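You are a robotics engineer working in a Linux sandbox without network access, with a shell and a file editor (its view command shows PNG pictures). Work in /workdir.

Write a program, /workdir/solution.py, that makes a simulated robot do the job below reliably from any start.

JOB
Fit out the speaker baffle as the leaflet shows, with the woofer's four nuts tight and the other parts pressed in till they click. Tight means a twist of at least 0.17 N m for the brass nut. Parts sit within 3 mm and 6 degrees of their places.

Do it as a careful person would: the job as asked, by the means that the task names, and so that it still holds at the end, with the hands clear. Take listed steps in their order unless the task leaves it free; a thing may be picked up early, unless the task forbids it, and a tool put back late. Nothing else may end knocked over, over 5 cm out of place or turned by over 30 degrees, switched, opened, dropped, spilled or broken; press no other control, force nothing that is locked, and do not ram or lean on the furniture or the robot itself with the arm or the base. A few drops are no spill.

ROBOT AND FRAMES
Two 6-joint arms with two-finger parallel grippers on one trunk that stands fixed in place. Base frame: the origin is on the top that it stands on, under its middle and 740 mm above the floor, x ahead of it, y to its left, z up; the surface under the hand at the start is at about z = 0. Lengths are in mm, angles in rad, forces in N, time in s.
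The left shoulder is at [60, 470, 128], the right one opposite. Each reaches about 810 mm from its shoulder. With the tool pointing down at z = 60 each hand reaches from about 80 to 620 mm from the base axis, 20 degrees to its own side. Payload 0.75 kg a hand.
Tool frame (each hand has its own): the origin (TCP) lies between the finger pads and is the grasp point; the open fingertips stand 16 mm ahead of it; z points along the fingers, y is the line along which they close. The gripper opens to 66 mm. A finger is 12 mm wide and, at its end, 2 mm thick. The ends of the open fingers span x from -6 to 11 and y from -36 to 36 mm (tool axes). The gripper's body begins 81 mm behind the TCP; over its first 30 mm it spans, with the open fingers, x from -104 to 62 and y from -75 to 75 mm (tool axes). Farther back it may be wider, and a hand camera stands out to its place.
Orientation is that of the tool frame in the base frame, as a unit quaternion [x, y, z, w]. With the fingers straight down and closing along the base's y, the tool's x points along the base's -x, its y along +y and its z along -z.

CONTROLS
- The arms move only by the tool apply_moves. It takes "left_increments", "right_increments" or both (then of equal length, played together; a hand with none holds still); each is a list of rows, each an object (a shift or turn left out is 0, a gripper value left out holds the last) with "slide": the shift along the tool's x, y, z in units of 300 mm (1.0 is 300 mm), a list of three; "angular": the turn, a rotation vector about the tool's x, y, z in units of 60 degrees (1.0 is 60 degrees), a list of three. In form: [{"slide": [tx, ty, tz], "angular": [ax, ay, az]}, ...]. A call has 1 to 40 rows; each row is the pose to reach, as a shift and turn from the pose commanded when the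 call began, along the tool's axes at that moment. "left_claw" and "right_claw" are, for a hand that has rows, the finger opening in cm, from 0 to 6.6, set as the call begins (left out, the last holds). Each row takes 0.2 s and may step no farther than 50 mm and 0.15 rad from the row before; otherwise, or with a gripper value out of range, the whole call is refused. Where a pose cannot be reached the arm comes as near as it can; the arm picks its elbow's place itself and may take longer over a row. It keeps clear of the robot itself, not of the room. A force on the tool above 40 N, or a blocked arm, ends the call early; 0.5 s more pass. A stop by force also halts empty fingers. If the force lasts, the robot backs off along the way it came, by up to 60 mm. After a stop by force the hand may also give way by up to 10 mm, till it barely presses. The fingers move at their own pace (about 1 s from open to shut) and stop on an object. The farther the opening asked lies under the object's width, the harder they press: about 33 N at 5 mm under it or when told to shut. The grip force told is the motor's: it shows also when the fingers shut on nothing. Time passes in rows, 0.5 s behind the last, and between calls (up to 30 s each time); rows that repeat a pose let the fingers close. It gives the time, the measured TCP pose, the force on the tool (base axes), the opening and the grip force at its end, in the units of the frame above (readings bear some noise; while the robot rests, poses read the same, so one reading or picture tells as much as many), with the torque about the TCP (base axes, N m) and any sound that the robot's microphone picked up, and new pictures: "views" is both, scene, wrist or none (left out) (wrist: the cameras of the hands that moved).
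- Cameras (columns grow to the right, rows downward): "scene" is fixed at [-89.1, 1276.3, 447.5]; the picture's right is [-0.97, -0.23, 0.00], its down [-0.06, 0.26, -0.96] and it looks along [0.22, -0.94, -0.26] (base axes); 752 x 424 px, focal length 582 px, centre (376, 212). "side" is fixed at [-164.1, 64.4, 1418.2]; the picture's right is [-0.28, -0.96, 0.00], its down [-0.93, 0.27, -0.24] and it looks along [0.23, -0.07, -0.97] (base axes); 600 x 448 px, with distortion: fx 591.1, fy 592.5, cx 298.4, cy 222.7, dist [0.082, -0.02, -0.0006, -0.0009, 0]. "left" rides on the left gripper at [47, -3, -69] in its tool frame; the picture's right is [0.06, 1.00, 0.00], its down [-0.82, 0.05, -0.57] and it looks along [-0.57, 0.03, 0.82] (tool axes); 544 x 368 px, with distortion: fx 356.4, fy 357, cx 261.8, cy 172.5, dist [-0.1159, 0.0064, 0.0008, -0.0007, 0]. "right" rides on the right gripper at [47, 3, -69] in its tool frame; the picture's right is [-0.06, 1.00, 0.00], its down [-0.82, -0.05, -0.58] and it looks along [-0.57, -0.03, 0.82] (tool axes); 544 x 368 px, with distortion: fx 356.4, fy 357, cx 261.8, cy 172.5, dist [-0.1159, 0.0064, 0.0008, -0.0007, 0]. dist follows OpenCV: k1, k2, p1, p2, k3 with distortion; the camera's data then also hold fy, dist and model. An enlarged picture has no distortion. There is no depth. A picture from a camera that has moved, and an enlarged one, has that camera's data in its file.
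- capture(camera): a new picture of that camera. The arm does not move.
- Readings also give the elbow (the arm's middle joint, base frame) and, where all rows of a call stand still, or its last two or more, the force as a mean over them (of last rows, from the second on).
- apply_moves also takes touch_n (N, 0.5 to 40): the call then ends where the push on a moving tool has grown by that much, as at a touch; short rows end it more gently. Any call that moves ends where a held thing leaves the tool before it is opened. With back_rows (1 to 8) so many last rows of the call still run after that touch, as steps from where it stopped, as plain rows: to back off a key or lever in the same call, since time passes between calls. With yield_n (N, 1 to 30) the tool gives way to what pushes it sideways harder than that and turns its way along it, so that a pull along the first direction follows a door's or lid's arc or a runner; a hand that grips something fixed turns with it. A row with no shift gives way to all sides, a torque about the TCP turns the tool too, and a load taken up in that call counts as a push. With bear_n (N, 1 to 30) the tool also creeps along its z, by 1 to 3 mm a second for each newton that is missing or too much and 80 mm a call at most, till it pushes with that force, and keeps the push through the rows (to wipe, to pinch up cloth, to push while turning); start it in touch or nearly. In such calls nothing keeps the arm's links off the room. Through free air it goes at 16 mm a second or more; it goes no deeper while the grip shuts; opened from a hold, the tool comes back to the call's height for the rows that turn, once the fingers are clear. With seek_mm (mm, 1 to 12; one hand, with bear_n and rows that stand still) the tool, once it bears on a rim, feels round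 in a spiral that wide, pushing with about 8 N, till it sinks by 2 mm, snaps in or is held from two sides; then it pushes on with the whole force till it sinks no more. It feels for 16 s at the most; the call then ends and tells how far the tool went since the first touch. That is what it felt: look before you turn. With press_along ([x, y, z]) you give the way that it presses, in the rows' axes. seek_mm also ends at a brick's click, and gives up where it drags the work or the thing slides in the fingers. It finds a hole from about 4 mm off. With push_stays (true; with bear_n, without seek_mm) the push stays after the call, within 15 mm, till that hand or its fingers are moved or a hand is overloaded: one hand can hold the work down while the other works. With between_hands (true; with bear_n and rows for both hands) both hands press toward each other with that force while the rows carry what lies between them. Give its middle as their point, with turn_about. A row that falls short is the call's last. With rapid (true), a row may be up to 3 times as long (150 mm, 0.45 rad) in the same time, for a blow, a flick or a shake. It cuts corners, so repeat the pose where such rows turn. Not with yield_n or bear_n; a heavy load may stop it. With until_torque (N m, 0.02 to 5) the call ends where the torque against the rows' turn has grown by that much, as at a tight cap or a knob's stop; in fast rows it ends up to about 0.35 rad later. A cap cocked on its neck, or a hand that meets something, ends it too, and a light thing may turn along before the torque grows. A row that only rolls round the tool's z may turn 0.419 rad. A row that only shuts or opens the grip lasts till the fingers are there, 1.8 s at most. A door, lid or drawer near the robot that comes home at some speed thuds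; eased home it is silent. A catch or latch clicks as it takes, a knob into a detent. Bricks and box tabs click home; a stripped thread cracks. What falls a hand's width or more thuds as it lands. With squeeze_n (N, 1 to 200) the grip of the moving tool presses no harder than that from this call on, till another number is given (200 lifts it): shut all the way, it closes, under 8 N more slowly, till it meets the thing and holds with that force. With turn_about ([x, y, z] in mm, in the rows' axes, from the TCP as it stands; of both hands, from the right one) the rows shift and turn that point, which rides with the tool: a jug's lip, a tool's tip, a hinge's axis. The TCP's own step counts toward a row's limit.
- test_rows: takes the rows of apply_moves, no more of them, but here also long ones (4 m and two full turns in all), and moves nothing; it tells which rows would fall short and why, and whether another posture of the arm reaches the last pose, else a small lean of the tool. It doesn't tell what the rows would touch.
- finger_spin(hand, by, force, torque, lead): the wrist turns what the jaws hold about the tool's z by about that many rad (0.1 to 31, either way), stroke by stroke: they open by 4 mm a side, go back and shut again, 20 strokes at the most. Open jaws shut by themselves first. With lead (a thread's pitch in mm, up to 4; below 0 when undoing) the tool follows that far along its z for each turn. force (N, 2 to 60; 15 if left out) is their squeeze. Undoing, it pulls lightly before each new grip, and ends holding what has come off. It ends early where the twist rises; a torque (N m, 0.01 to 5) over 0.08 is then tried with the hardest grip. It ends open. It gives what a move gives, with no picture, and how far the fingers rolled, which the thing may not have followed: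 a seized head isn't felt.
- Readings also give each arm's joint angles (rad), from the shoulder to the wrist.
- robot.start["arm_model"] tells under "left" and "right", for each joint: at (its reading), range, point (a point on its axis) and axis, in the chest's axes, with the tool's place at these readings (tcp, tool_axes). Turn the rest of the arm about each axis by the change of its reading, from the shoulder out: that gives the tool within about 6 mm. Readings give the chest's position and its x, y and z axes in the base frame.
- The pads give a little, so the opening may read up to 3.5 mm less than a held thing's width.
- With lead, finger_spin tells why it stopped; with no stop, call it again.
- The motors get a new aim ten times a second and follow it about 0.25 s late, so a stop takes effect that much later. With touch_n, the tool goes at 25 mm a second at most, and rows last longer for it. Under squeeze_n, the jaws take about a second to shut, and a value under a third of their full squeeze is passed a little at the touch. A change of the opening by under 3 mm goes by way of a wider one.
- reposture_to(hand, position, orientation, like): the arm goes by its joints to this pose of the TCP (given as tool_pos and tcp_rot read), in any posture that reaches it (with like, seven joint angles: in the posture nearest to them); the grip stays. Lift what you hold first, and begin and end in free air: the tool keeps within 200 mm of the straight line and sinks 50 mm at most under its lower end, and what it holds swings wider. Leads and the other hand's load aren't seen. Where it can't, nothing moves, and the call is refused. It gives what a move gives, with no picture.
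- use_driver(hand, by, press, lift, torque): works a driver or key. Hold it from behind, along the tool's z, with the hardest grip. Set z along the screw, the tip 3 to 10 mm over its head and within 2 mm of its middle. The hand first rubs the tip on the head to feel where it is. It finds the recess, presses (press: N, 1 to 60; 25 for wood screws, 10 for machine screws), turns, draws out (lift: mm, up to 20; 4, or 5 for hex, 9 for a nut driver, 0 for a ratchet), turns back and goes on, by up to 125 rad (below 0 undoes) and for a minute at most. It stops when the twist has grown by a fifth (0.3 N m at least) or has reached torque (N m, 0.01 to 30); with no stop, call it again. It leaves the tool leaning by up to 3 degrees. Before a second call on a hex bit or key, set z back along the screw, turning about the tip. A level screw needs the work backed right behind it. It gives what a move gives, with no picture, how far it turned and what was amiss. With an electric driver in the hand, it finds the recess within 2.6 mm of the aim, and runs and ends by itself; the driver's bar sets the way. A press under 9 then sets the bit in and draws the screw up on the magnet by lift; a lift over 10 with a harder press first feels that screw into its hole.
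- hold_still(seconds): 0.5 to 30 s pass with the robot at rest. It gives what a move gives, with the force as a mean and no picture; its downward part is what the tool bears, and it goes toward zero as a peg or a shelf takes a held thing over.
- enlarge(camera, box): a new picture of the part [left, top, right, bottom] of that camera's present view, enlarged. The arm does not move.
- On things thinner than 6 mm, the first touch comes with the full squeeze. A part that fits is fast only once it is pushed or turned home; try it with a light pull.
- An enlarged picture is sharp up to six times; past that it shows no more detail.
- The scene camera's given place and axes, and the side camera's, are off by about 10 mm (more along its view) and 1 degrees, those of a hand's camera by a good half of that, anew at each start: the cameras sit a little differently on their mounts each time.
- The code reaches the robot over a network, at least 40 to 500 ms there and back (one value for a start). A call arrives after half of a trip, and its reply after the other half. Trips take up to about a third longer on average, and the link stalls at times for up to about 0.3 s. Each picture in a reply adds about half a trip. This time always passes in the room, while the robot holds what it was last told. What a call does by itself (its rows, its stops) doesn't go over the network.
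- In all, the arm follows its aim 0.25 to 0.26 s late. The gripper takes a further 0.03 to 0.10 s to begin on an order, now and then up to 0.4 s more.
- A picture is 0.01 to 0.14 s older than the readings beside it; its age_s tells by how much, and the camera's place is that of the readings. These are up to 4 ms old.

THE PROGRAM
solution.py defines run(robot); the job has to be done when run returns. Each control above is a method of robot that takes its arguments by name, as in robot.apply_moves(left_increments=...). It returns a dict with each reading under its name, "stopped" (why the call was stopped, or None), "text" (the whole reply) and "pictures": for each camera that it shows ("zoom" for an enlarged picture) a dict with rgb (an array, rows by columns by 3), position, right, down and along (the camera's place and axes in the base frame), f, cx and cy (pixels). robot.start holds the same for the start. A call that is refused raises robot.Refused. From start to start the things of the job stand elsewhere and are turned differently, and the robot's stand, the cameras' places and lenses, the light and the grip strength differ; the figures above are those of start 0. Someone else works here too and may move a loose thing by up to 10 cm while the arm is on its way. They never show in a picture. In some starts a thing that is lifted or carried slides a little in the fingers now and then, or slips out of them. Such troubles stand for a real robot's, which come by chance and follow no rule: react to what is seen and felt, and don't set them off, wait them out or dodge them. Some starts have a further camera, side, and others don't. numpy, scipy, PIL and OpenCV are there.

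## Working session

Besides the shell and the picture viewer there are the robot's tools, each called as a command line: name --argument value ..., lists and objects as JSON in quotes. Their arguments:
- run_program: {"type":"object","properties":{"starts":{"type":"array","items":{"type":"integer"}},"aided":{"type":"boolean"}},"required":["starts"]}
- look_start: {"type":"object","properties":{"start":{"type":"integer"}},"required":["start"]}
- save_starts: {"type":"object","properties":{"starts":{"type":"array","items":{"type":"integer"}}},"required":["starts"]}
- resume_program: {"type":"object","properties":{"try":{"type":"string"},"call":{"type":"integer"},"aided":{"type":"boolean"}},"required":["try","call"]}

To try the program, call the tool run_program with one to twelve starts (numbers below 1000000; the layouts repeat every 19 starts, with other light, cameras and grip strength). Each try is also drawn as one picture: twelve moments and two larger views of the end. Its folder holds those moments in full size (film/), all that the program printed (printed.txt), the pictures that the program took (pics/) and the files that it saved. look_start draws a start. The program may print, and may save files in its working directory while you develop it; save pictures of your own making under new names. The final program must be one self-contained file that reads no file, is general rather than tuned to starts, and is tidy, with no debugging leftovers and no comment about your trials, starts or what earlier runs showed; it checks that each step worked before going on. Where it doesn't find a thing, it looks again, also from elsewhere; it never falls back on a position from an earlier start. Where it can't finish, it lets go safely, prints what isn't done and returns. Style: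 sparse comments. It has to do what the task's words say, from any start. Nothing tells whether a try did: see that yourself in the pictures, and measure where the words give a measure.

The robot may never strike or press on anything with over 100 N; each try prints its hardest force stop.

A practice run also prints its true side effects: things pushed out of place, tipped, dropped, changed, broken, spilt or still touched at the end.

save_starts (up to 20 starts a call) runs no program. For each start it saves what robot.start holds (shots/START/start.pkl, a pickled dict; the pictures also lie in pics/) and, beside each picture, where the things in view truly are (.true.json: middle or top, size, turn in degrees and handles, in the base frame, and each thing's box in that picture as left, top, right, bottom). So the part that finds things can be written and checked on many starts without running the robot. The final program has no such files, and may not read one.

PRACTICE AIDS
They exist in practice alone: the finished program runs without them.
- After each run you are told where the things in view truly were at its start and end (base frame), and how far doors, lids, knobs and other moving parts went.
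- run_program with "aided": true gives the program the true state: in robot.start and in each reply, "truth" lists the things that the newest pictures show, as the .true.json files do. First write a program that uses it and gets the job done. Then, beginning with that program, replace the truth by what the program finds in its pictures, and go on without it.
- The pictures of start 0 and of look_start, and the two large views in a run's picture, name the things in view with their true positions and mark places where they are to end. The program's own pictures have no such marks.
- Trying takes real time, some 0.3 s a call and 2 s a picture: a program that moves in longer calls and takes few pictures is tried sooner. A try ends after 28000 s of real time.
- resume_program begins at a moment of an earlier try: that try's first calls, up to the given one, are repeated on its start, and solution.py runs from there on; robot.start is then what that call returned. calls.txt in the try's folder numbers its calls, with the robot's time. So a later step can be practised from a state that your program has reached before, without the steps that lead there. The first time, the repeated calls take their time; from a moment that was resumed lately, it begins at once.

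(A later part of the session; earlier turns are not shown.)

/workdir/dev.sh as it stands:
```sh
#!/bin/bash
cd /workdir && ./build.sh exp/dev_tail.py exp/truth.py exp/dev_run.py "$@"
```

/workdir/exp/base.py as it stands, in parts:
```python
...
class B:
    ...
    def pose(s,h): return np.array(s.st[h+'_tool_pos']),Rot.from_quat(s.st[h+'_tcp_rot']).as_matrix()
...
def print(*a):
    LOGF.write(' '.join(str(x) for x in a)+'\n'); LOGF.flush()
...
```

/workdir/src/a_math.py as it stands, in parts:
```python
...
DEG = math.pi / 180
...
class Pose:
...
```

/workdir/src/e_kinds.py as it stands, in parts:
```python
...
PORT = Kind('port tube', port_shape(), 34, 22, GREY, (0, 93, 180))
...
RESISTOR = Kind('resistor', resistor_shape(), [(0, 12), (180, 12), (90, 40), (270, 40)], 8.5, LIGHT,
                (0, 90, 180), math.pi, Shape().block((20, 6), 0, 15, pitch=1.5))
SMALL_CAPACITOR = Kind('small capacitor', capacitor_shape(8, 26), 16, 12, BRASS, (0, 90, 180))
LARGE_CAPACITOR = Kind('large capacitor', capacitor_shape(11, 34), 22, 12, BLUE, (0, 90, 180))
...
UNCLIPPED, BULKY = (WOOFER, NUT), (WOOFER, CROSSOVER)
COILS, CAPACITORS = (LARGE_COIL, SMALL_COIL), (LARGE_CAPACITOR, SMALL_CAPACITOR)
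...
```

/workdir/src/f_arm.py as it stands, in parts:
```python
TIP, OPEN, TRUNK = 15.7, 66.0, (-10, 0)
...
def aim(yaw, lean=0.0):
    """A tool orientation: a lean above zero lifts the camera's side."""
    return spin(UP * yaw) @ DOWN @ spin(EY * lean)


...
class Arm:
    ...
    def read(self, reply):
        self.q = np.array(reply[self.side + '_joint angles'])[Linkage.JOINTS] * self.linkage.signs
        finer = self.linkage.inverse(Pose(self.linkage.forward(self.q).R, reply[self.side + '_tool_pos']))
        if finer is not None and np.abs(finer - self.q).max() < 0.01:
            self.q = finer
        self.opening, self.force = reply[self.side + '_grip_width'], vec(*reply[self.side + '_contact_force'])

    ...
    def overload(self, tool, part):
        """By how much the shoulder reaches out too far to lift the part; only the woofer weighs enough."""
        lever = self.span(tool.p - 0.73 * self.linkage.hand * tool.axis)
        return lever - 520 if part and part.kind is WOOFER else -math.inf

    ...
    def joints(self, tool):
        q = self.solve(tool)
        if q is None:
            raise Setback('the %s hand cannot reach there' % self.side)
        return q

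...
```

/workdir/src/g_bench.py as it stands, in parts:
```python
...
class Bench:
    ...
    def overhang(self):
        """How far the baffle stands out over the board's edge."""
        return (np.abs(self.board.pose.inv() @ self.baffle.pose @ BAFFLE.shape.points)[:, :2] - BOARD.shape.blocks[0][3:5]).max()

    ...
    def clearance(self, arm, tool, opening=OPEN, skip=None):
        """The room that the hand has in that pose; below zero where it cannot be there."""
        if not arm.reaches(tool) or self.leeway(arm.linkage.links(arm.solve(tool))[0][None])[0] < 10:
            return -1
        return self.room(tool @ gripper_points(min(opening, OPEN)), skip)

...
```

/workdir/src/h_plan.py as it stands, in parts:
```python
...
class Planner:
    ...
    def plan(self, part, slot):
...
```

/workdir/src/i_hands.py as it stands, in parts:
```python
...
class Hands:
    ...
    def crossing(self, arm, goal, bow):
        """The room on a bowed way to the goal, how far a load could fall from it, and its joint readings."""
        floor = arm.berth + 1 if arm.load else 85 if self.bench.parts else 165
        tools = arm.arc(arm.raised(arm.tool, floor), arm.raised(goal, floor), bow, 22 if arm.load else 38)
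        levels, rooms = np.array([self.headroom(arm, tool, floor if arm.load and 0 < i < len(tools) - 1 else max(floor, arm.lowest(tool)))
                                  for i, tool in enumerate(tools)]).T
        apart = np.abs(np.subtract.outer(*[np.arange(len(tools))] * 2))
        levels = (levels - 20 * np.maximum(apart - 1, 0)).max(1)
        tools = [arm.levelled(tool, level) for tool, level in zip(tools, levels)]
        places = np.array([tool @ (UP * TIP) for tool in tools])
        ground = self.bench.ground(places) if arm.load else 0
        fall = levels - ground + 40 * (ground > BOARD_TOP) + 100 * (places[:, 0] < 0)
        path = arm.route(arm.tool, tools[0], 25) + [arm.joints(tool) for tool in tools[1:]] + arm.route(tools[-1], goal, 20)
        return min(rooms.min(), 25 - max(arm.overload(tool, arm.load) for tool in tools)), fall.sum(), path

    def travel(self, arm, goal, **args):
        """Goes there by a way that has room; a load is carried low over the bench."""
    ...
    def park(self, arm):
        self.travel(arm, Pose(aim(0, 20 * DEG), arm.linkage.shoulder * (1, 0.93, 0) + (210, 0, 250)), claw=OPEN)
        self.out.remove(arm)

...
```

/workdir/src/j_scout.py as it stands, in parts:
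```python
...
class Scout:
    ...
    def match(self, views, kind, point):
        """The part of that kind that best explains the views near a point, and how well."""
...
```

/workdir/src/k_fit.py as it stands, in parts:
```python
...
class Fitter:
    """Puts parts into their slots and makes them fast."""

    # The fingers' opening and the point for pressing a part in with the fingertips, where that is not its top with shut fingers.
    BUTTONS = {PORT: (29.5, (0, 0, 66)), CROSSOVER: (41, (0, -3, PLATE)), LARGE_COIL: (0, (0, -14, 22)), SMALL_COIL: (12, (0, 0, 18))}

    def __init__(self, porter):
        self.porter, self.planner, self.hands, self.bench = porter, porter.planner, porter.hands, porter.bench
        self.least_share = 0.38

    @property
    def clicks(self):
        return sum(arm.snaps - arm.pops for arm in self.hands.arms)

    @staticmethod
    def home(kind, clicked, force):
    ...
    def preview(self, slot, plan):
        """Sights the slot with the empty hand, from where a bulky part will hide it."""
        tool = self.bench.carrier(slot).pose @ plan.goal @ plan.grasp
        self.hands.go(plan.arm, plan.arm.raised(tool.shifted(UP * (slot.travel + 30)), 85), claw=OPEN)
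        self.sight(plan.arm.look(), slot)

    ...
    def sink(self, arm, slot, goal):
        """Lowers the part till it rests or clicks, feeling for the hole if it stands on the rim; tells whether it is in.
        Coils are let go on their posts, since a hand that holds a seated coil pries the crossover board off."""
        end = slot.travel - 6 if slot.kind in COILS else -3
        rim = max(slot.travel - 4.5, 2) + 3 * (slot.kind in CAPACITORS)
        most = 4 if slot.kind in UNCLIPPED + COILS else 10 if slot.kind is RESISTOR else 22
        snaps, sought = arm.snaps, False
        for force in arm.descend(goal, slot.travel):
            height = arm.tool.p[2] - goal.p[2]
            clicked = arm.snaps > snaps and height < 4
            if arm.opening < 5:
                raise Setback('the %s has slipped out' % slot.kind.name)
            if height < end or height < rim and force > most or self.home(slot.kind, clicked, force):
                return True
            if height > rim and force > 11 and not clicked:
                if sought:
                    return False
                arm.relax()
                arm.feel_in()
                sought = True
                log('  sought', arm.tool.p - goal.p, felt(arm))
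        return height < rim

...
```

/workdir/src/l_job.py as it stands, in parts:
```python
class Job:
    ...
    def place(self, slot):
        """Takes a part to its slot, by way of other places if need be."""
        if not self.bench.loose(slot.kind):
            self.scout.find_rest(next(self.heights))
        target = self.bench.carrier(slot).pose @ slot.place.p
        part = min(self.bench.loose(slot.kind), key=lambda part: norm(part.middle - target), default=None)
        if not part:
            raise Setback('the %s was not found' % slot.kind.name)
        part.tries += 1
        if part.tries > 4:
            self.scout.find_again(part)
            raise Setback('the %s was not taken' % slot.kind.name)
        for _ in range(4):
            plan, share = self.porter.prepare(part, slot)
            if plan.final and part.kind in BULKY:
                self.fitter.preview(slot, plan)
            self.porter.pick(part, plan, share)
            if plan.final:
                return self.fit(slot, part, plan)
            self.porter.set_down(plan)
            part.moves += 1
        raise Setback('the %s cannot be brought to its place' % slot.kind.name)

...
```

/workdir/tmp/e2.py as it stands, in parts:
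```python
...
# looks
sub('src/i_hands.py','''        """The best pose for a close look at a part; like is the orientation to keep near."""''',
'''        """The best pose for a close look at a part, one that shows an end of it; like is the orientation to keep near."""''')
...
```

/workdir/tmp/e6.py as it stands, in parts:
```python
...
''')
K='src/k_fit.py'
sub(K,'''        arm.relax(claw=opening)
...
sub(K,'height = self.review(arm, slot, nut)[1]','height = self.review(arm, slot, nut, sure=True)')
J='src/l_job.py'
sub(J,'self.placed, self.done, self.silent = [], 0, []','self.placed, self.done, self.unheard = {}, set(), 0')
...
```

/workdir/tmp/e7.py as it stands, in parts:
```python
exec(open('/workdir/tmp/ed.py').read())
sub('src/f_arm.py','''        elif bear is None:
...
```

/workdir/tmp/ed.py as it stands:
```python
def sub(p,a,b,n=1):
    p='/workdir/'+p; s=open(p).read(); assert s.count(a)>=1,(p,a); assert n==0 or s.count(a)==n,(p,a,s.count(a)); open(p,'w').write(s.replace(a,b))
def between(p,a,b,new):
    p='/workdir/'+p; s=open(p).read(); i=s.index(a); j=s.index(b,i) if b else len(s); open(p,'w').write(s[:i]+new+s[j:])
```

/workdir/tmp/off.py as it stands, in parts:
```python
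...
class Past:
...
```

View /workdir/tmp/v.png

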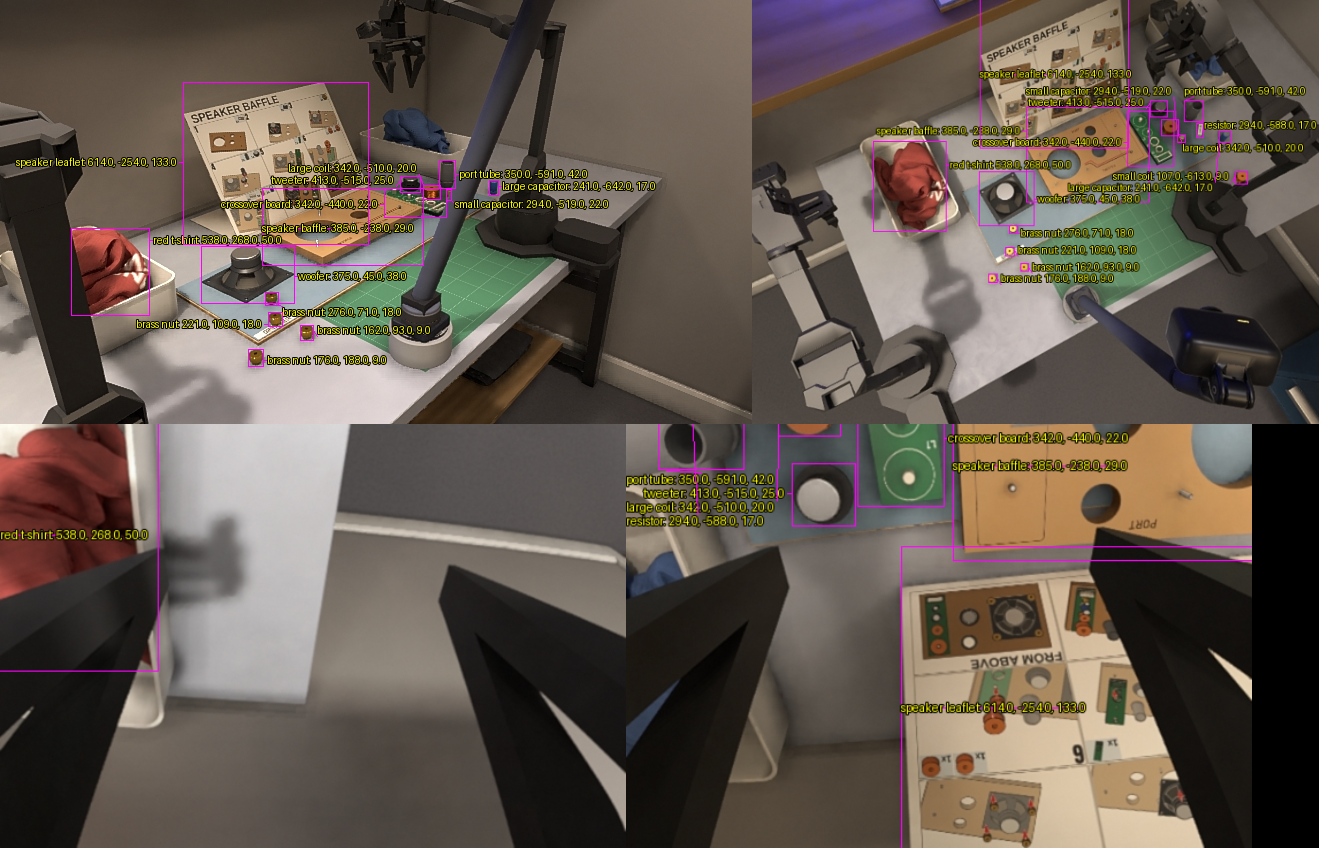

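```bash
cd /workdir; cp -r src /tmp/src_bak12; cat > tmp/e.py <<'E'
exec(open('/workdir/tmp/ed.py').read())
sub('src/i_hands.py',"""        return min(rooms.min(), 25 - max(arm.overload(tool, arm.load) for tool in tools)), fall.sum(), path
""","""        room = rooms.min() - min(rooms[0] - 5, 0)  # A hand may always leave a narrow place.
        return min(room, 25 - max(arm.overload(tool, arm.load) for tool in tools)), fall.sum(), path
""")
sub('src/i_hands.py',"""        self.travel(arm, Pose(aim(0, 20 * DEG), arm.linkage.shoulder * (1, 0.93, 0) + (210, 0, 250)), claw=OPEN)
""","""        tools = [Pose(aim(0, 20 * DEG), arm.linkage.shoulder * (1, out, 0) + (210, 0, 250)) for out in (0.93, 0.85, 0.77, 0.7)]
        self.travel(arm, max(tools, key=lambda tool: min(self.bench.clearance(arm, tool), 25)), claw=OPEN)
""")
E
python3 tmp/e.py; grep -av "crept\|stroke from\|  turn \|tighten" runs/030_start66/out.txt | sed -n '14,130p' | cut -c1-200
```

```text
 candidates port tube [(0.72, [338.0, -595.0, 43.0], 0)]
left [-0.1 -0.4 -0.1] [-1.2  0.  -0.9  1.1 -0.1 -2.6  0.1 -0. ] [ 0.7  6.2 -1.3] [ 0.1  0.1 -0.9]
right [0.1 0.4 1.4] [-1.3 -0.  -0.   1.   2.7  3.2  0.1 -0.2] [-15.2   1.    7.6] [ 0.  -0.6  0.3]
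surveyed 173.10 missing [] ('off', [('crossover board', 12), ('large coil', 12), ('small coil', 13), ('tweeter', 13), ('large capacitor', 14), ('resistor', 12), ('small capacitor', 12), ('port tube', 
 recognise woofer moved [0.1 0.7 2.6] foot [371.6  42.3  11.2] tilt 0.44 0.67 680
  truth T[375, 45, 38] tilt 0 yaw -86 207.30
 recognise woofer moved [-0.7 -0.2 -1.1] foot [371.   41.9  10.1] tilt 0.06 0.68 679
  truth T[375, 45, 38] tilt 0 yaw -86 218.80
woofer left relay 4.00 lean 24.00 to [122.3  -8.6   0. ] tilt 0.00 t 218.80
 before grasp [ 1.2 -0.5  0.2  0.4  0.1 -0. ] 0.67 358 T[375, 45, 38] tilt 0 yaw -86
 gripped 55.30 of 54.60 [-0.9  0.5  0.4] F[-0.5 -0.1  7.2] Mz -0.23 w 55.3/26 t 231 
 in hand [-0.5 -0.1  0.1  0.1 -0.5 -0. ] [22.3 -0.1 50.1] 0.57 254 55.30
 set down [ 0.6 -1.3  0.7] F[ 1.6 -0.5  1.6] Mz -0.23 w 55.3/25 t 241 
 recognise woofer moved [-1.1 -0.2  3. ] foot [121.6  -9.8   3.7] tilt 0.43 0.65 706
  truth T[127, -9, 29] tilt 0 yaw -179 256.90
woofer right final 1.41 lean 0.00 to [-82.   0.  24.] tilt 0.00 t 256.90
 carrier [-0.9  0.2  0.6] yaw -92.22 z 9.56 tilt [0. 0.] 0.78 301 0.76 301
 before grasp [-0.4  1.2 -0.7  0.   0.1  0.1] 0.77 294 T[127, -9, 29] tilt 0 yaw -179
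 gripped 55.20 of 54.60 [0.  0.4 1.3] F[0.1 2.3 8.9] Mz -0.06 w 55.2/25 t 274 
 in hand [ 0.4  0.2  0.1 -0.2 -0.2 -0. ] [ 1.8  0.2 51.5] 0.69 145 55.20
 in hand [-0.  0.  0.  0. -0. -0.] [ 1.8  0.2 51.5] 0.71 143 55.20
 carrier [0. 0. 0.] yaw -92.22 z 9.56 tilt [0. 0.] 0.00 0 0.00 0
 hover [ 0.4 -0.1 29.2] [-0.4 -0.1  0.2] F[ 0.1  1.2 -2.7] Mz 0.06 w 55.2/25 t 282 
 carrier [ 1.1  0.3 -1.6] yaw -92.32 z 9.80 tilt [2.4 1.2] 0.67 502 0.62 204
 review [-0.3  0.2 -0.1] tilt 2.86 0.71 293 T[389, -155, 60] tilt 3 yaw 179 T[386, -237, 29] tilt 3 yaw -91
DONE woofer clicks 0 304.90
 recognise brass nut moved [-0.6  0.  -0.9] foot [272.3  69.6   9.7] tilt 0.33 0.70 142
  truth T[276, 71, 18] tilt 0 yaw 119 310.10
brass nut right final 2.55 lean 12.00 to [-135.  -53.   31.] tilt 0.00 t 310.10
 before grasp [ 0.2  0.2  0.2  0.2 -0.1  0. ] 0.72 142 T[276, 71, 18] tilt 0 yaw 119
 gripped 20.90 of 21.60 [ 0.  -0.2  2.3] F[0.9 2.4 6.5] Mz 0.00 w 20.9/25 t 318 
 in hand [ 0.3  0.1 -0.6  0.   0.8 -0. ] [ 4.3  0.1 18.7] 0.74 97 20.70
 carrier [0.4 0.3 0.4] yaw -91.86 z 9.82 tilt [2.5 1.1] 0.59 91 0.64 44
 in hand [ 0.   0.  -0.1 -0.1  0.1  0. ] [ 4.4  0.1 18.6] 0.72 97 20.70
 carrier [-0.1  0.1 -0.1] yaw -91.56 z 9.82 tilt [2.6 1.1] 0.52 77 0.49 44
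 hover [ 2.3 -0.7 25.3] [-0.3  0.2  0.1] F[0.5 0.4 1. ] Mz 0.00 w 20.7/25 t 325 
 carrier [-0.1 -0.7 -0. ] yaw -91.88 z 9.83 tilt [2.9 1.2] 0.66 104 0.80 39
 review [-0.4 -0.  -0.1] tilt 2.86 0.69 135 T[337, -101, 49] tilt 3 yaw 93 T[386, -238, 29] tilt 3 yaw -91
 carrier [-0.4 -0.1  0.1] yaw -91.87 z 9.82 tilt [2.9 1.2] 0.65 75 0.83 34
 review [ 0.1 -0.   0. ] tilt 3.07 0.63 139 T[337, -101, 49] tilt 3 yaw 93 T[386, -238, 29] tilt 3 yaw -91
 screw right -2.80 2.80 349.50
 review [-2.3  1.3 -3.8] tilt 2.55 0.70 140 T[338, -99, 44] tilt 3 yaw 68 T[386, -236, 29] tilt 3 yaw -92
 review [ 0.2  0.3 -4.2] tilt 2.70 0.71 140 T[338, -99, 44] tilt 3 yaw 58 T[386, -236, 29] tilt 3 yaw -92
 review [-0.4  0.7 -4.2] tilt 2.68 0.70 139 T[339, -99, 44] tilt 3 yaw 57 T[387, -236, 29] tilt 3 yaw -92
DONE brass nut clicks 0 484.00
 recognise brass nut moved [-0.4  0.6  2.1] foot [218.3 108.5  10.5] tilt 0.19 0.73 142
  truth T[221, 109, 18] tilt 0 yaw -120 490.00
brass nut right final 2.74 lean 12.00 to [-29.  53.  31.] tilt 0.00 t 490.00
 before grasp [-0.7 -0.6  0.7  0.1  0.   0. ] 0.78 142 T[221, 109, 18] tilt 0 yaw -120
 gripped 20.50 of 21.60 [-0.6 -0.6  1.9] F[-1.1 -4.9  0. ] Mz 0.04 w 20.5/25 t 501 
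 in hand [-0.4  0.2  0.1 -0.2  1.4  0.1] [ 4.2  0.2 19.8] 0.77 99 20.50
 carrier [-1.6 -1.9  0.4] yaw -92.77 z 9.70 tilt [2.5 1.2] 0.52 118 0.54 53
 in hand [ 0.2  0.  -0.2 -0.1  0.2  0. ] [ 4.4  0.3 19.6] 0.71 99 20.50
 carrier [-0.1  0.  -0.1] yaw -92.61 z 9.66 tilt [2.6 1.1] 0.47 72 0.51 35
 hover [ 1.5  0.3 21.8] [-0.1 -0.4  0.2] F[ 5.8  3.5 -0.5] Mz -0.04 w 20.5/25 t 511 
 carrier [-0.3 -0.3  0.3] yaw -92.62 z 9.67 tilt [2.4 1. ] 0.57 90 0.71 43
 review [-0.7  1.3 -1. ] tilt 2.67 0.73 129 T[441, -208, 47] tilt 3 yaw -168 T[387, -236, 29] tilt 3 yaw -92
 carrier [-1.   0.  -0.3] yaw -92.54 z 9.54 tilt [2.7 0.9] 0.59 84 0.75 41
 review [ 0.   0.7 -1. ] tilt 2.84 0.67 132 T[441, -208, 47] tilt 3 yaw -168 T[387, -236, 29] tilt 3 yaw -92
 screw right -2.80 2.80 536.80
 review [-0.2  0.1 -4.8] tilt 2.84 0.61 139 T[442, -208, 42] tilt 3 yaw -177 T[387, -236, 29] tilt 3 yaw -92
 review [ 0.1  0.6 -4.3] tilt 2.75 0.70 139 T[442, -208, 42] tilt 3 yaw 177 T[388, -236, 29] tilt 3 yaw -92
 review [ 0.1 -0.2 -4.7] tilt 2.83 0.68 118 T[442, -208, 42] tilt 3 yaw 175 T[388, -236, 29] tilt 3 yaw -92
 review [ 0.1  0.1 -4.7] tilt 2.76 0.71 139 T[442, -208, 42] tilt 3 yaw 174 T[388, -236, 29] tilt 3 yaw -92
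DONE brass nut clicks 0 669.50
 recognise brass nut moved [-0.8  1.3  1.7] foot [158.7  93.6   1.7] tilt 0.47 0.71 142
  truth T[162, 93, 9] tilt 0 yaw 136 675.80
brass nut right final 2.28 lean 12.00 to [-29. -53.  31.] tilt 0.00 t 675.80
 before grasp [ 0.  -0.1  0.5  0.2 -0.   0. ] 0.73 142 T[162, 93, 9] tilt 0 yaw 136
 gripped 21.10 of 21.60 [-0.1  0.2 -0.2] F[-0.2 -0.3  6.3] Mz -0.01 w 21.1/25 t 684 
SETBACK the right hand was stopped 688.50 stopped in row 10 (right hand): the held thing left the tool;=
 DROPPED brass nut [153.9 -39.5  32.8]
 recognise brass nut moved [  2.7 -12.6  -0.5] foot [156.7 -52.2  -0.4] tilt 0.12 0.09 142
  truth T[160, 30, 9] tilt 0 yaw 142 697.30
 candidates brass nut [(1.17, [156.0, 31.0, 10.0], 0)]
SETBACK the brass nut is not where it was 723.20 
 recognise brass nut moved [-0.8  0.2  0.5] foot [155.6  30.9   1.7] tilt 0.35 0.73 142
  truth T[160, 30, 9] tilt 0 yaw 142 739.00
brass nut right final 1.41 lean 0.00 to [-29. -53.  31.] tilt 0.00 t 739.00
 before grasp [-0.2 -0.4  0.3  0.2  0.   0. ] 0.77 139 T[160, 30, 9] tilt 0 yaw 142
 gripped 20.70 of 21.60 [-1.6 -0.  -0.3] F[-0.3  1.5  8. ] Mz 0.01 w 20.7/25 t 747 
 in hand [ 0.   0.2 -0.3  0.   0.8 -0. ] [ 2.5  0.2 20.6] 0.63 87 20.40
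 carrier [-0.5  0.5  0.2] yaw -92.66 z 9.59 tilt [2.7 0.8] 0.64 199 0.85 50
 in hand [ 0.2 -0.1 -0.1  0.2  0.5 -0. ] [ 2.7  0.1 20.5] 0.67 87 20.40
 carrier [-0.   0.5  0.1] yaw -92.65 z 9.73 tilt [2.8 0.9] 0.62 149 0.87 36
 hover [ 1.9  0.7 22.9] [ 0.1 -0.5  0.2] F[0.9 0.3 2.1] Mz 0.00 w 20.4/25 t 756 
 carrier [-0.2 -0.   0.2] yaw -92.88 z 10.26 tilt [2.7 1.3] 0.58 314 0.88 57
 review [0.5 0.3 0.3] tilt 2.91 0.65 140 T[336, -205, 51] tilt 3 yaw 116 T[388, -236, 29] tilt 3 yaw -92
 carrier [-0.4  0.9  0. ] yaw -92.86 z 10.15 tilt [2.8 1.2] 0.56 271 0.88 41
 review [ 0.5  0.4 -0.4] tilt 2.93 0.61 138 T[336, -205, 51] tilt 3 yaw 116 T[388, -236, 29] tilt 3 yaw -92
 screw right -2.80 2.80 778.20
 review [ 0.1 -0.9 -4.7] tilt 2.85 0.72 140 T[335, -205, 46] tilt 3 yaw 116 T[387, -235, 29] tilt 3 yaw -91
 review [-0.3  0.8 -5. ] tilt 2.96 0.71 139 T[336, -204, 46] tilt 3 yaw 100 T[387, -235, 29] tilt 3 yaw -91
 review [ 0.2 -0.2 -5.3] tilt 2.72 0.59 139 T[336, -204, 46] tilt 3 yaw 99 T[387, -235, 29] tilt 3 yaw -91
 review [-0.2  0.2 -4.9] tilt 3.05 0.69 139 T[336, -204, 46] tilt 3 yaw 95 T[387, -235, 29] tilt 3 yaw -91
DONE brass nut clicks 0 916.80
 recognise brass nut moved [ 0.9 -1.3  0.3] foot [175.3 186.3   0.1] tilt 0.10 0.79 143
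  truth T[176, 188, 9] tilt 0 yaw 65 928.70
brass nut left relay 1.78 lean 0.00 to [226.1 -22.    9. ] tilt 0.00 t 928.70
 before grasp [ 0.1 -0.2 -0.3 -0.1 -0.  -0. ] 0.75 141 T[176, 188, 9] tilt 0 yaw 65
 gripped 20.80 of 21.60 [ 0.1 -0.4  0.5] F[ 0.4 -1.6 10. ] Mz 0.00 w 20.8/25 t 936 
 in hand [-0.9 -0.1  0.6  0.2 -0.   0. ] [ 0.7 -0.1 20.8] 0.65 90 20.80
 set down [ 0.2 -1.3 -1.1] F[-0.1 -0.6  6. ] Mz 0.02 w 20.8/25 t 944 
 recognise brass nut moved [-1.5  2.   1.9] foot [224.8 -21.2   9.8] tilt 0.38 0.76 142
  truth T[230, -21, 18] tilt 0 yaw 70 959.10
brass nut right final 1.85 lean 0.00 to [-135.   53.   31.] tilt 0.00 t 959.10
 before grasp [-0.2 -0.3  0.4  0.1 -0.1 -0. ] 0.70 139 T[230, -21, 18] tilt 0 yaw 70
 gripped 20.90 of 21.60 [0.2 1.1 1.1] F[ 0.4 -2.1  3.1] Mz -0.03 w 20.9/25 t 967 
 in hand [-0.3  0.2  0.6 -0.2 -0.1 -0. ] [ 0.5  0.2 20.2] 0.61 90 20.90
 carrier [-1.5  1.   0.1] yaw -92.41 z 10.14 tilt [2.7 1.3] 0.79 65 0.78 35
 in hand [ 0.   0.  -0.  -0.1  0.1 -0. ] [ 0.6  0.2 20.2] 0.61 90 20.90
 carrier [-0.   0.   0.1] yaw -92.47 z 10.14 tilt [2.5 1.3] 0.79 53 0.76 26
 hover [ 1.8 -0.1 23.2] [-0.3 -0.5 -0.1] F[7.8 8.2 0.9] Mz 0.05 w 20.9/25 t 975 
 carrier [ 0.1 -0.1 -0.1] yaw -92.49 z 10.14 tilt [2.5 1.3] 0.78 61 0.75 47
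 review [-0.2  0.6  0.1] tilt 2.37 0.59 139 T[445, -101, 44] tilt 3 yaw 51 T[387, -235, 29] tilt 3 yaw -91
 carrier [-0.9  0.3 -0.3] yaw -92.48 z 10.10 tilt [2.5 1.4] 0.78 59 0.74 43
 review [-0.2  0.9 -0.7] tilt 2.66 0.54 139 T[445, -101, 44] tilt 3 yaw 51 T[387, -235, 29] tilt 3 yaw -91
```

```bash
cd /workdir; grep -av "crept\|stroke from\|  turn \|tighten" runs/030_start66/out.txt | sed -n '131,165p' | cut -c1-200; ls runs/030_start66/ | grep -i port | head -20; grep -an "crept" runs/030_start66/out.txt | tail -24 | cut -c1-150
```

```text
 screw right -2.80 2.80 1011.30
 review [-0.5  1.6 -3.2] tilt 2.91 0.69 140 T[446, -100, 39] tilt 3 yaw 21 T[388, -234, 29] tilt 3 yaw -92
 review [ 0.1  0.4 -4.5] tilt 2.23 0.64 139 T[446, -100, 39] tilt 3 yaw 16 T[389, -234, 26] tilt 3 yaw -91
 review [ 0.5 -0.5 -4.1] tilt 2.60 0.66 123 T[446, -100, 39] tilt 3 yaw 15 T[389, -234, 26] tilt 3 yaw -91
 review [-0.5  0.8 -4.1] tilt 2.55 0.69 141 T[446, -100, 39] tilt 3 yaw 18 T[389, -234, 26] tilt 3 yaw -91
 review [ 0.2 -0.1 -4.2] tilt 2.34 0.67 128 T[446, -100, 39] tilt 3 yaw 17 T[389, -234, 26] tilt 3 yaw -91
 review [-0.3  0.  -4.2] tilt 2.42 0.71 139 T[446, -100, 39] tilt 3 yaw 28 T[389, -234, 26] tilt 3 yaw -91
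DONE brass nut clicks 0 1164.40
 recognise port tube moved [ 0.2 -0.6 -0.6] foot [ 337.6 -595.6    9.3] tilt 0.27 0.51 340
  truth T[350, -591, 42] tilt 0 yaw 172 1175.80
port tube right final 1.31 lean 0.00 to [42.  60.  10.3] tilt 0.00 t 1175.80
 before grasp [-0.1  0.2  0.4  0.   0.  -0. ] 0.64 179 T[350, -591, 42] tilt 0 yaw 172
 gripped 33.00 of 34 [-0.5  0.2  0.2] F[ 0.8 -2.3  4.8] Mz -0.04 w 33.0/25 t 1190 
 in hand [-0.5  0.3 -0.1 -0.2 -0.4 -0. ] [ 1.8  0.3 37.5] 0.67 142 33.00
 carrier [-2.6 -3.2  0.1] yaw -93.06 z 10.14 tilt [2.6 1.4] 0.73 42 0.75 19
 in hand [ 0.  0.  0. -0.  0. -0.] [ 1.8  0.3 37.5] 0.70 141 33.00
 carrier [ 0.7  0.4 -0.6] yaw -93.43 z 9.56 tilt [2.6 1.3] 0.79 31 0.77 10
 hover [ 1.3  0.5 27.3] [ 0.   0.  -0.2] F[ 5.   2.9 -0.1] Mz 0.01 w 33.0/25 t 1199 
 CARRIER LOST 0.31 213
 CARRIER LOST 0.31 163
SETBACK the baffle is not where it was 1227.00 
 carrier [-0.6  1.7 -6.2] yaw -93.82 z 7.05 tilt [ 2.8 -3. ] 0.34 207 0.27 34
 review [-0.3 -0.4 -0.3] tilt 4.81 0.26 145 T[495, -252, 40] tilt 140 yaw -29 T[389, -234, 26] tilt 3 yaw -92
SETBACK the port tube is not in its place 1286.50 
DONE port tube clicks 0 1289.80
 recognise port tube moved [  6.1 -14.3 -27.7] foot [ 443.  -332.7   22. ] tilt 98.21 0.30 184
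  truth T[495, -252, 40] tilt 140 yaw -29 1293.90
 candidates port tube [(0.8, [395.0, -432.0, 27.0], 88)]
SETBACK the port tube is not where it was 1318.00 
 recognise port tube moved [ -6.7 -18.5  17.2] foot [ 388.7 -424.    64.2] tilt 126.94 0.42 368
  truth T[495, -252, 40] tilt 140 yaw -29 1329.70
 recognise port tube moved [-16.9   5.1  -1.6] foot [ 371.1 -445.3   75.8] tilt 179.84 0.25 281
  truth T[495, -252, 40] tilt 140 yaw -29 1339.60
 candidates port tube []
SETBACK the port tube is not where it was 1356.30 
o_1012_seeport_tube.jpg
o_567_seeport_tube.jpg
o_569_preport_tube.jpg
o_574_hoverport_tube.jpg
o_576_hoverport_tube.jpg
o_602_lostport_tube.jpg
o_604_lostport_tube.jpg
o_626_hoverport_tube.jpg
o_626_reviewport_tube.jpg
o_630_seeport_tube.jpg
o_640_seeport_tube.jpg
o_642_seeport_tube.jpg
o_812_seeport_tube.jpg
o_824_seeport_tube.jpg
o_826_seeport_tube.jpg
o_829_preport_tube.jpg
o_834_seeport_tube.jpg
o_836_seeport_tube.jpg
o_839_preport_tube.jpg
o_844_seeport_tube.jpg
290:  crept [0.8 0.9 0.7] met 1.50 F[1.3 0.5 1.6] Mz -0.01 w 20.9/25 t 1001 
291:  crept [0.9 1.  0. ] met 2.20 F[ 0.1 -0.1  2.3] Mz 0.01 w 20.9/25 t 1002 
292:  crept [ 0.9  0.7 -0.9] met 7.70 F[-0.1  0.   7.8] Mz 0.00 w 20.9/26 t 1003 
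343:  crept [ 0.9  0.1 23.9] met 0.00 F[0.8 0.7 2.7] Mz 0.02 w 33.0/25 t 1202 
344:  crept [ 0.2  0.1 22.6] met -0.45 F[ 2.  -0.1  1.8] Mz -0.01 w 33.0/25 t 1202 
345:  crept [-0.1 -0.3 20.6] met 0.00 F[0.5 0.6 1.9] Mz 0.06 w 33.0/25 t 1204 
346:  crept [-0.4 -0.4 17.4] met -1.05 F[-1.9 -1.9  0.8] Mz -0.01 w 33.0/25 t 1204 
347:  crept [-0.8 -0.7 16.2] met -0.70 F[-2.3 -0.8  1.1] Mz -0.05 w 33.0/25 t 1205 
348:  crept [ 0.3 -0.2 14.1] met 0.15 F[1.6 1.3 2. ] Mz -0.08 w 33.0/24 t 1206 
349:  crept [ 0.6 -0.  13.7] met 1.00 F[2.2 1.1 2.9] Mz -0.04 w 33.0/25 t 1207 
350:  crept [-0.3 -0.3 11.9] met -0.80 F[1.5 0.2 1.1] Mz -0.04 w 33.0/25 t 1208 
351:  crept [ 0.2 -0.2 11. ] met 0.50 F[1.2 0.1 2.4] Mz -0.02 w 33.0/25 t 1209 
352:  crept [0.5 0.1 9.8] met 0.70 F[1.5 0.4 2.6] Mz -0.01 w 33.0/25 t 1210 
353:  crept [ 0.3 -0.1  8.9] met 3.10 F[1.2 0.5 5. ] Mz -0.04 w 33.0/26 t 1211 
354:  crept [ 0.3 -0.1  8.8] met 6.10 F[0.7 0.8 8. ] Mz -0.03 w 33.0/25 t 1212 
355:  crept [0.4 0.  8.6] met 8.70 F[ 0.3  0.4 10.6] Mz 0.02 w 33.0/25 t 1213 
356:  crept [0.6 0.  8.3] met 10.50 F[ 2.9  0.9 12.4] Mz 0.01 w 33.0/25 t 1214 
357:  crept [0.9 0.4 7.7] met 14.60 F[ 5.2  2.9 16.5] Mz -0.02 w 33.0/25 t 1215 
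358:  crept [1.2 0.7 7.2] met 15.70 F[ 4.5  3.1 17.6] Mz -0.09 w 33.0/25 t 1216 
359:  crept [1.3 1.3 6.6] met 17.10 F[ 4.1  3.7 19. ] Mz -0.01 w 33.0/25 t 1217 
360:  crept [1.4 1.7 5.5] met 18.90 F[ 8.1  4.4 20.8] Mz -0.03 w 33.1/25 t 1218 
361:  crept [1.6 2.  4.5] met 21.40 F[ 9.1  6.3 23.3] Mz -0.03 w 33.2/25 t 1219 
362:  crept [1.7 2.1 3.6] met 21.50 F[ 8.8  6.5 23.4] Mz 0.04 w 32.7/25 t 1220 
363:  crept [1.8 2.6 2.9] met 26.00 F[10.   6.8 27.9] Mz 0.05 w 32.7/25 t 1220 
```

```bash
cd /workdir; cat > tmp/prof.py <<'E'
import re,glob,collections,numpy as np
res=collections.defaultdict(list); cnt=collections.defaultdict(list)
for f in sorted(glob.glob('runs/02[6-9]_*/out.txt')+glob.glob('runs/03*/out.txt')):
    kind=None; active=False; last=None
    for l in open(f,errors='ignore'):
        m=re.match(r'(\w[\w ]*) (left|right) final',l)
        if m: kind=m.group(1)
        if l.startswith(' carrier'): last=int(l.split()[-3])
        if l.startswith(' hover'): active=True; cnt[kind].append(last)
        elif l.startswith('  crept') and active:
            m=re.match(r'  crept \[(.*?)\] met (\S+)',l); z=float(m.group(1).split()[2]); met=float(m.group(2))
            if met>11: res[kind].append((z,f.split('/')[1])); active=False
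        elif not l.startswith('  crept'): active=False
for k,v in res.items():
    v.sort(); print(k,len(v),[x[0] for x in v][::max(1,len(v)//12)],v[-7:]); print('   counts',sorted(cnt[k])[:12],np.median(cnt[k]))
E
python3 tmp/prof.py
```

```text
Traceback (most recent call last):
  File "/workdir/tmp/prof.py", line 11, in <module>
    m=re.match(r'  crept \[(.*?)\] met (\S+)',l); z=float(m.group(1).split()[2]); met=float(m.group(2))
                                                          ^^^^^^^
AttributeError: 'NoneType' object has no attribute 'group'
```

```bash
cd /workdir; sed -i "s/; z=float(m.group(1).split()\[2\]); met=float(m.group(2))/\n            if not m: continue\n            z=float(m.group(1).split()[2]); met=float(m.group(2))/" tmp/prof.py; python3 tmp/prof.py | cut -c1-420
```

```text
crossover board 35 [-0.1, 0.2, 0.3, 0.3, 0.4, 0.5, 0.6, 0.6, 0.6, 0.7, 0.8, 0.9, 0.9, 1.0, 1.1, 1.1, 1.2, 1.2] [(1.1, '028_start57'), (1.1, '029_start59'), (1.1, '029_start63'), (1.1, '029_start65'), (1.2, '029_start60'), (1.2, '029_start70'), (1.2, '030_start69')]
   counts [29, 36, 36, 37, 38, 41, 41, 44, 45, 47, 50, 59] 122.0
resistor 11 [-0.9, -0.7, -0.6, -0.6, -0.5, -0.4, -0.2, -0.2, 0.3, 2.0, 6.2] [(-0.5, '030_start64'), (-0.4, '030_start73'), (-0.2, '026_start44'), (-0.2, '027_start55'), (0.3, '029_start63'), (2.0, '027_start40'), (6.2, '028_start57')]
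   counts [209, 254, 264, 278, 281, 313, 345, 359, 367, 382, 384, 389] 411.0
small capacitor 34 [-3.0, -2.1, -1.9, -1.8, -1.6, -1.5, -1.5, -1.4, -1.3, -1.2, -1.2, -1.1, -0.9, -0.9, -0.9, -0.9, -0.6] [(-0.9, '028_start57'), (-0.9, '029_start60'), (-0.9, '029_start71'), (-0.9, '029_start74'), (-0.7, '028_start66'), (-0.6, '028_start61'), (-0.5, '030_start56')]
   counts [254, 295, 319, 323, 323, 348, 353, 358, 358, 359, 359, 370] 403.0
large capacitor 34 [-2.6, -1.7, -1.1, -1.0, -0.9, -0.9, -0.8, -0.7, -0.6, -0.5, -0.5, -0.4, -0.4, -0.3, 0.1, 3.3, 5.0] [(-0.1, '027_start40'), (0.1, '026_start54'), (0.1, '030_start73'), (3.3, '030_start60'), (4.1, '027_start44'), (5.0, '028_start75'), (5.1, '030_start56')]
   counts [266, 271, 311, 317, 324, 332, 332, 336, 337, 353, 358, 362] 395.5
large coil 1 [14.5] [(14.5, '027_start44')]
   counts [70, 73, 74, 76, 83, 84, 84, 85, 86, 101, 105, 106] 160.0
port tube 25 [-1.4, -1.0, -0.8, -0.7, -0.4, -0.2, -0.1, -0.1, -0.0, 0.1, 0.2, 7.7, 15.8] [(0.1, '028_start68'), (0.2, '028_start75'), (0.2, '030_start73'), (1.7, '029_start74'), (7.7, '030_start66'), (11.7, '029_start58'), (15.8, '028_start66')]
   counts [24, 29, 29, 31, 33, 37, 40, 42, 44, 46, 46, 48] 48.0
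tweeter 24 [-0.7, -0.6, -0.3, -0.3, -0.2, -0.1, -0.0, 0.1, 0.3, 0.3, 0.5, 6.0] [(0.3, '030_start56'), (0.3, '030_start64'), (0.4, '029_start71'), (0.5, '029_start67'), (0.8, '029_start65'), (6.0, '030_start58'), (8.2, '028_start68')]
   counts [76, 105, 111, 150, 159, 161, 163, 167, 167, 184, 185, 185] 186.5
brass nut 15 [-0.9, -0.7, -0.6, -0.5, -0.5, -0.1, -0.0, 0.0, 0.3, 0.5, 0.6, 0.7, 5.4, 7.5, 11.2] [(0.3, '028_start72'), (0.5, '030_start62'), (0.6, '029_start67'), (0.7, '029_start63'), (5.4, '028_start66'), (7.5, '028_start70'), (11.2, '029_start66')]
   counts [44, 45, 45, 48, 49, 49, 53, 55, 64, 69, 72, 73] 173.0
woofer 4 [-0.9, 0.3, 0.6, 16.4] [(-0.9, '030_start66'), (0.3, '028_start75'), (0.6, '029_start65'), (16.4, '029_start74')]
   counts [0, 0, 0, 0, 0, 10, 13, 18, 31, 34, 39, 42] 57.0
```

```bash
cd /workdir; cat > tmp/e.py <<'E'
exec(open('/workdir/tmp/ed.py').read())
sub('src/k_fit.py',"""        rim = max(slot.travel - 4.5, 2) + 3 * (slot.kind in CAPACITORS)
""","""        rim = self.RIMS.get(slot.kind, slot.travel - 4.5)
""")
sub('src/k_fit.py',"""SMALL_COIL: (12, (0, 0, 18))}
""","""SMALL_COIL: (12, (0, 0, 18))}
    # A part that is held up higher over its place than this stands on the rim.
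    RIMS = {PORT: 5, RESISTOR: 2, SMALL_CAPACITOR: 5.6, LARGE_CAPACITOR: 5.6}
""")
sub('src/k_fit.py','''"""Sights the slot with the empty hand, from where a bulky part will hide it."""
''','''"""Sights the slot with the empty hand, where the part will hide too much of the baffle or the baffle may have rocked."""
        if slot.kind not in BULKY + (PORT,) and self.bench.overhang() <= 15:
            return
''')
sub('src/l_job.py',"if plan.final and part.kind in BULKY:","if plan.final:")
E
python3 tmp/e.py; ./dev.sh; cat > tmp/t5.py <<'E'
exec(open('/workdir/tmp/off.py').read())
for run,board in (('030_start56',None),('030_start66',None)):
    P=Past(run); j=P.job; b=j.bench
    for side,arm in P.arms.items():
        tools = [Pose(aim(0, 20 * DEG), arm.linkage.shoulder * (1, out, 0) + (210, 0, 250)) for out in (0.93, 0.85, 0.77, 0.7)]
        print(run,side,[round(b.clearance(arm,t)) for t in tools],b.board.pose.p)
    arm=P.arms['left' if '66' in run else 'right']; s=1 if '66' in run else -1
    arm.q=arm.joints(Pose(aim(0),(397,470*s,301)))
    for goal in (Pose(aim(0,.3),(250,300*s,250)),Pose(aim(1,.3),(150,200*s,280))):
        print([round(j.hands.crossing(arm,goal,bow)[0]) for bow in (0,60,-60)])
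E
python3 tmp/t5.py
```

```text
2156 solution.py
030_start56 left [148, 151, 160, 166] [282.3 233.2  -0. ]
030_start56 right [5, 42, 80, 113] [282.3 233.2  -0. ]
[5, 5, 5]
[5, 5, 5]
030_start66 left [14, 52, 90, 123] [ 323.3 -223.4   -0. ]
030_start66 right [148, 151, 160, 172] [ 323.3 -223.4   -0. ]
[5, 5, 5]
[5, 5, 5]
```

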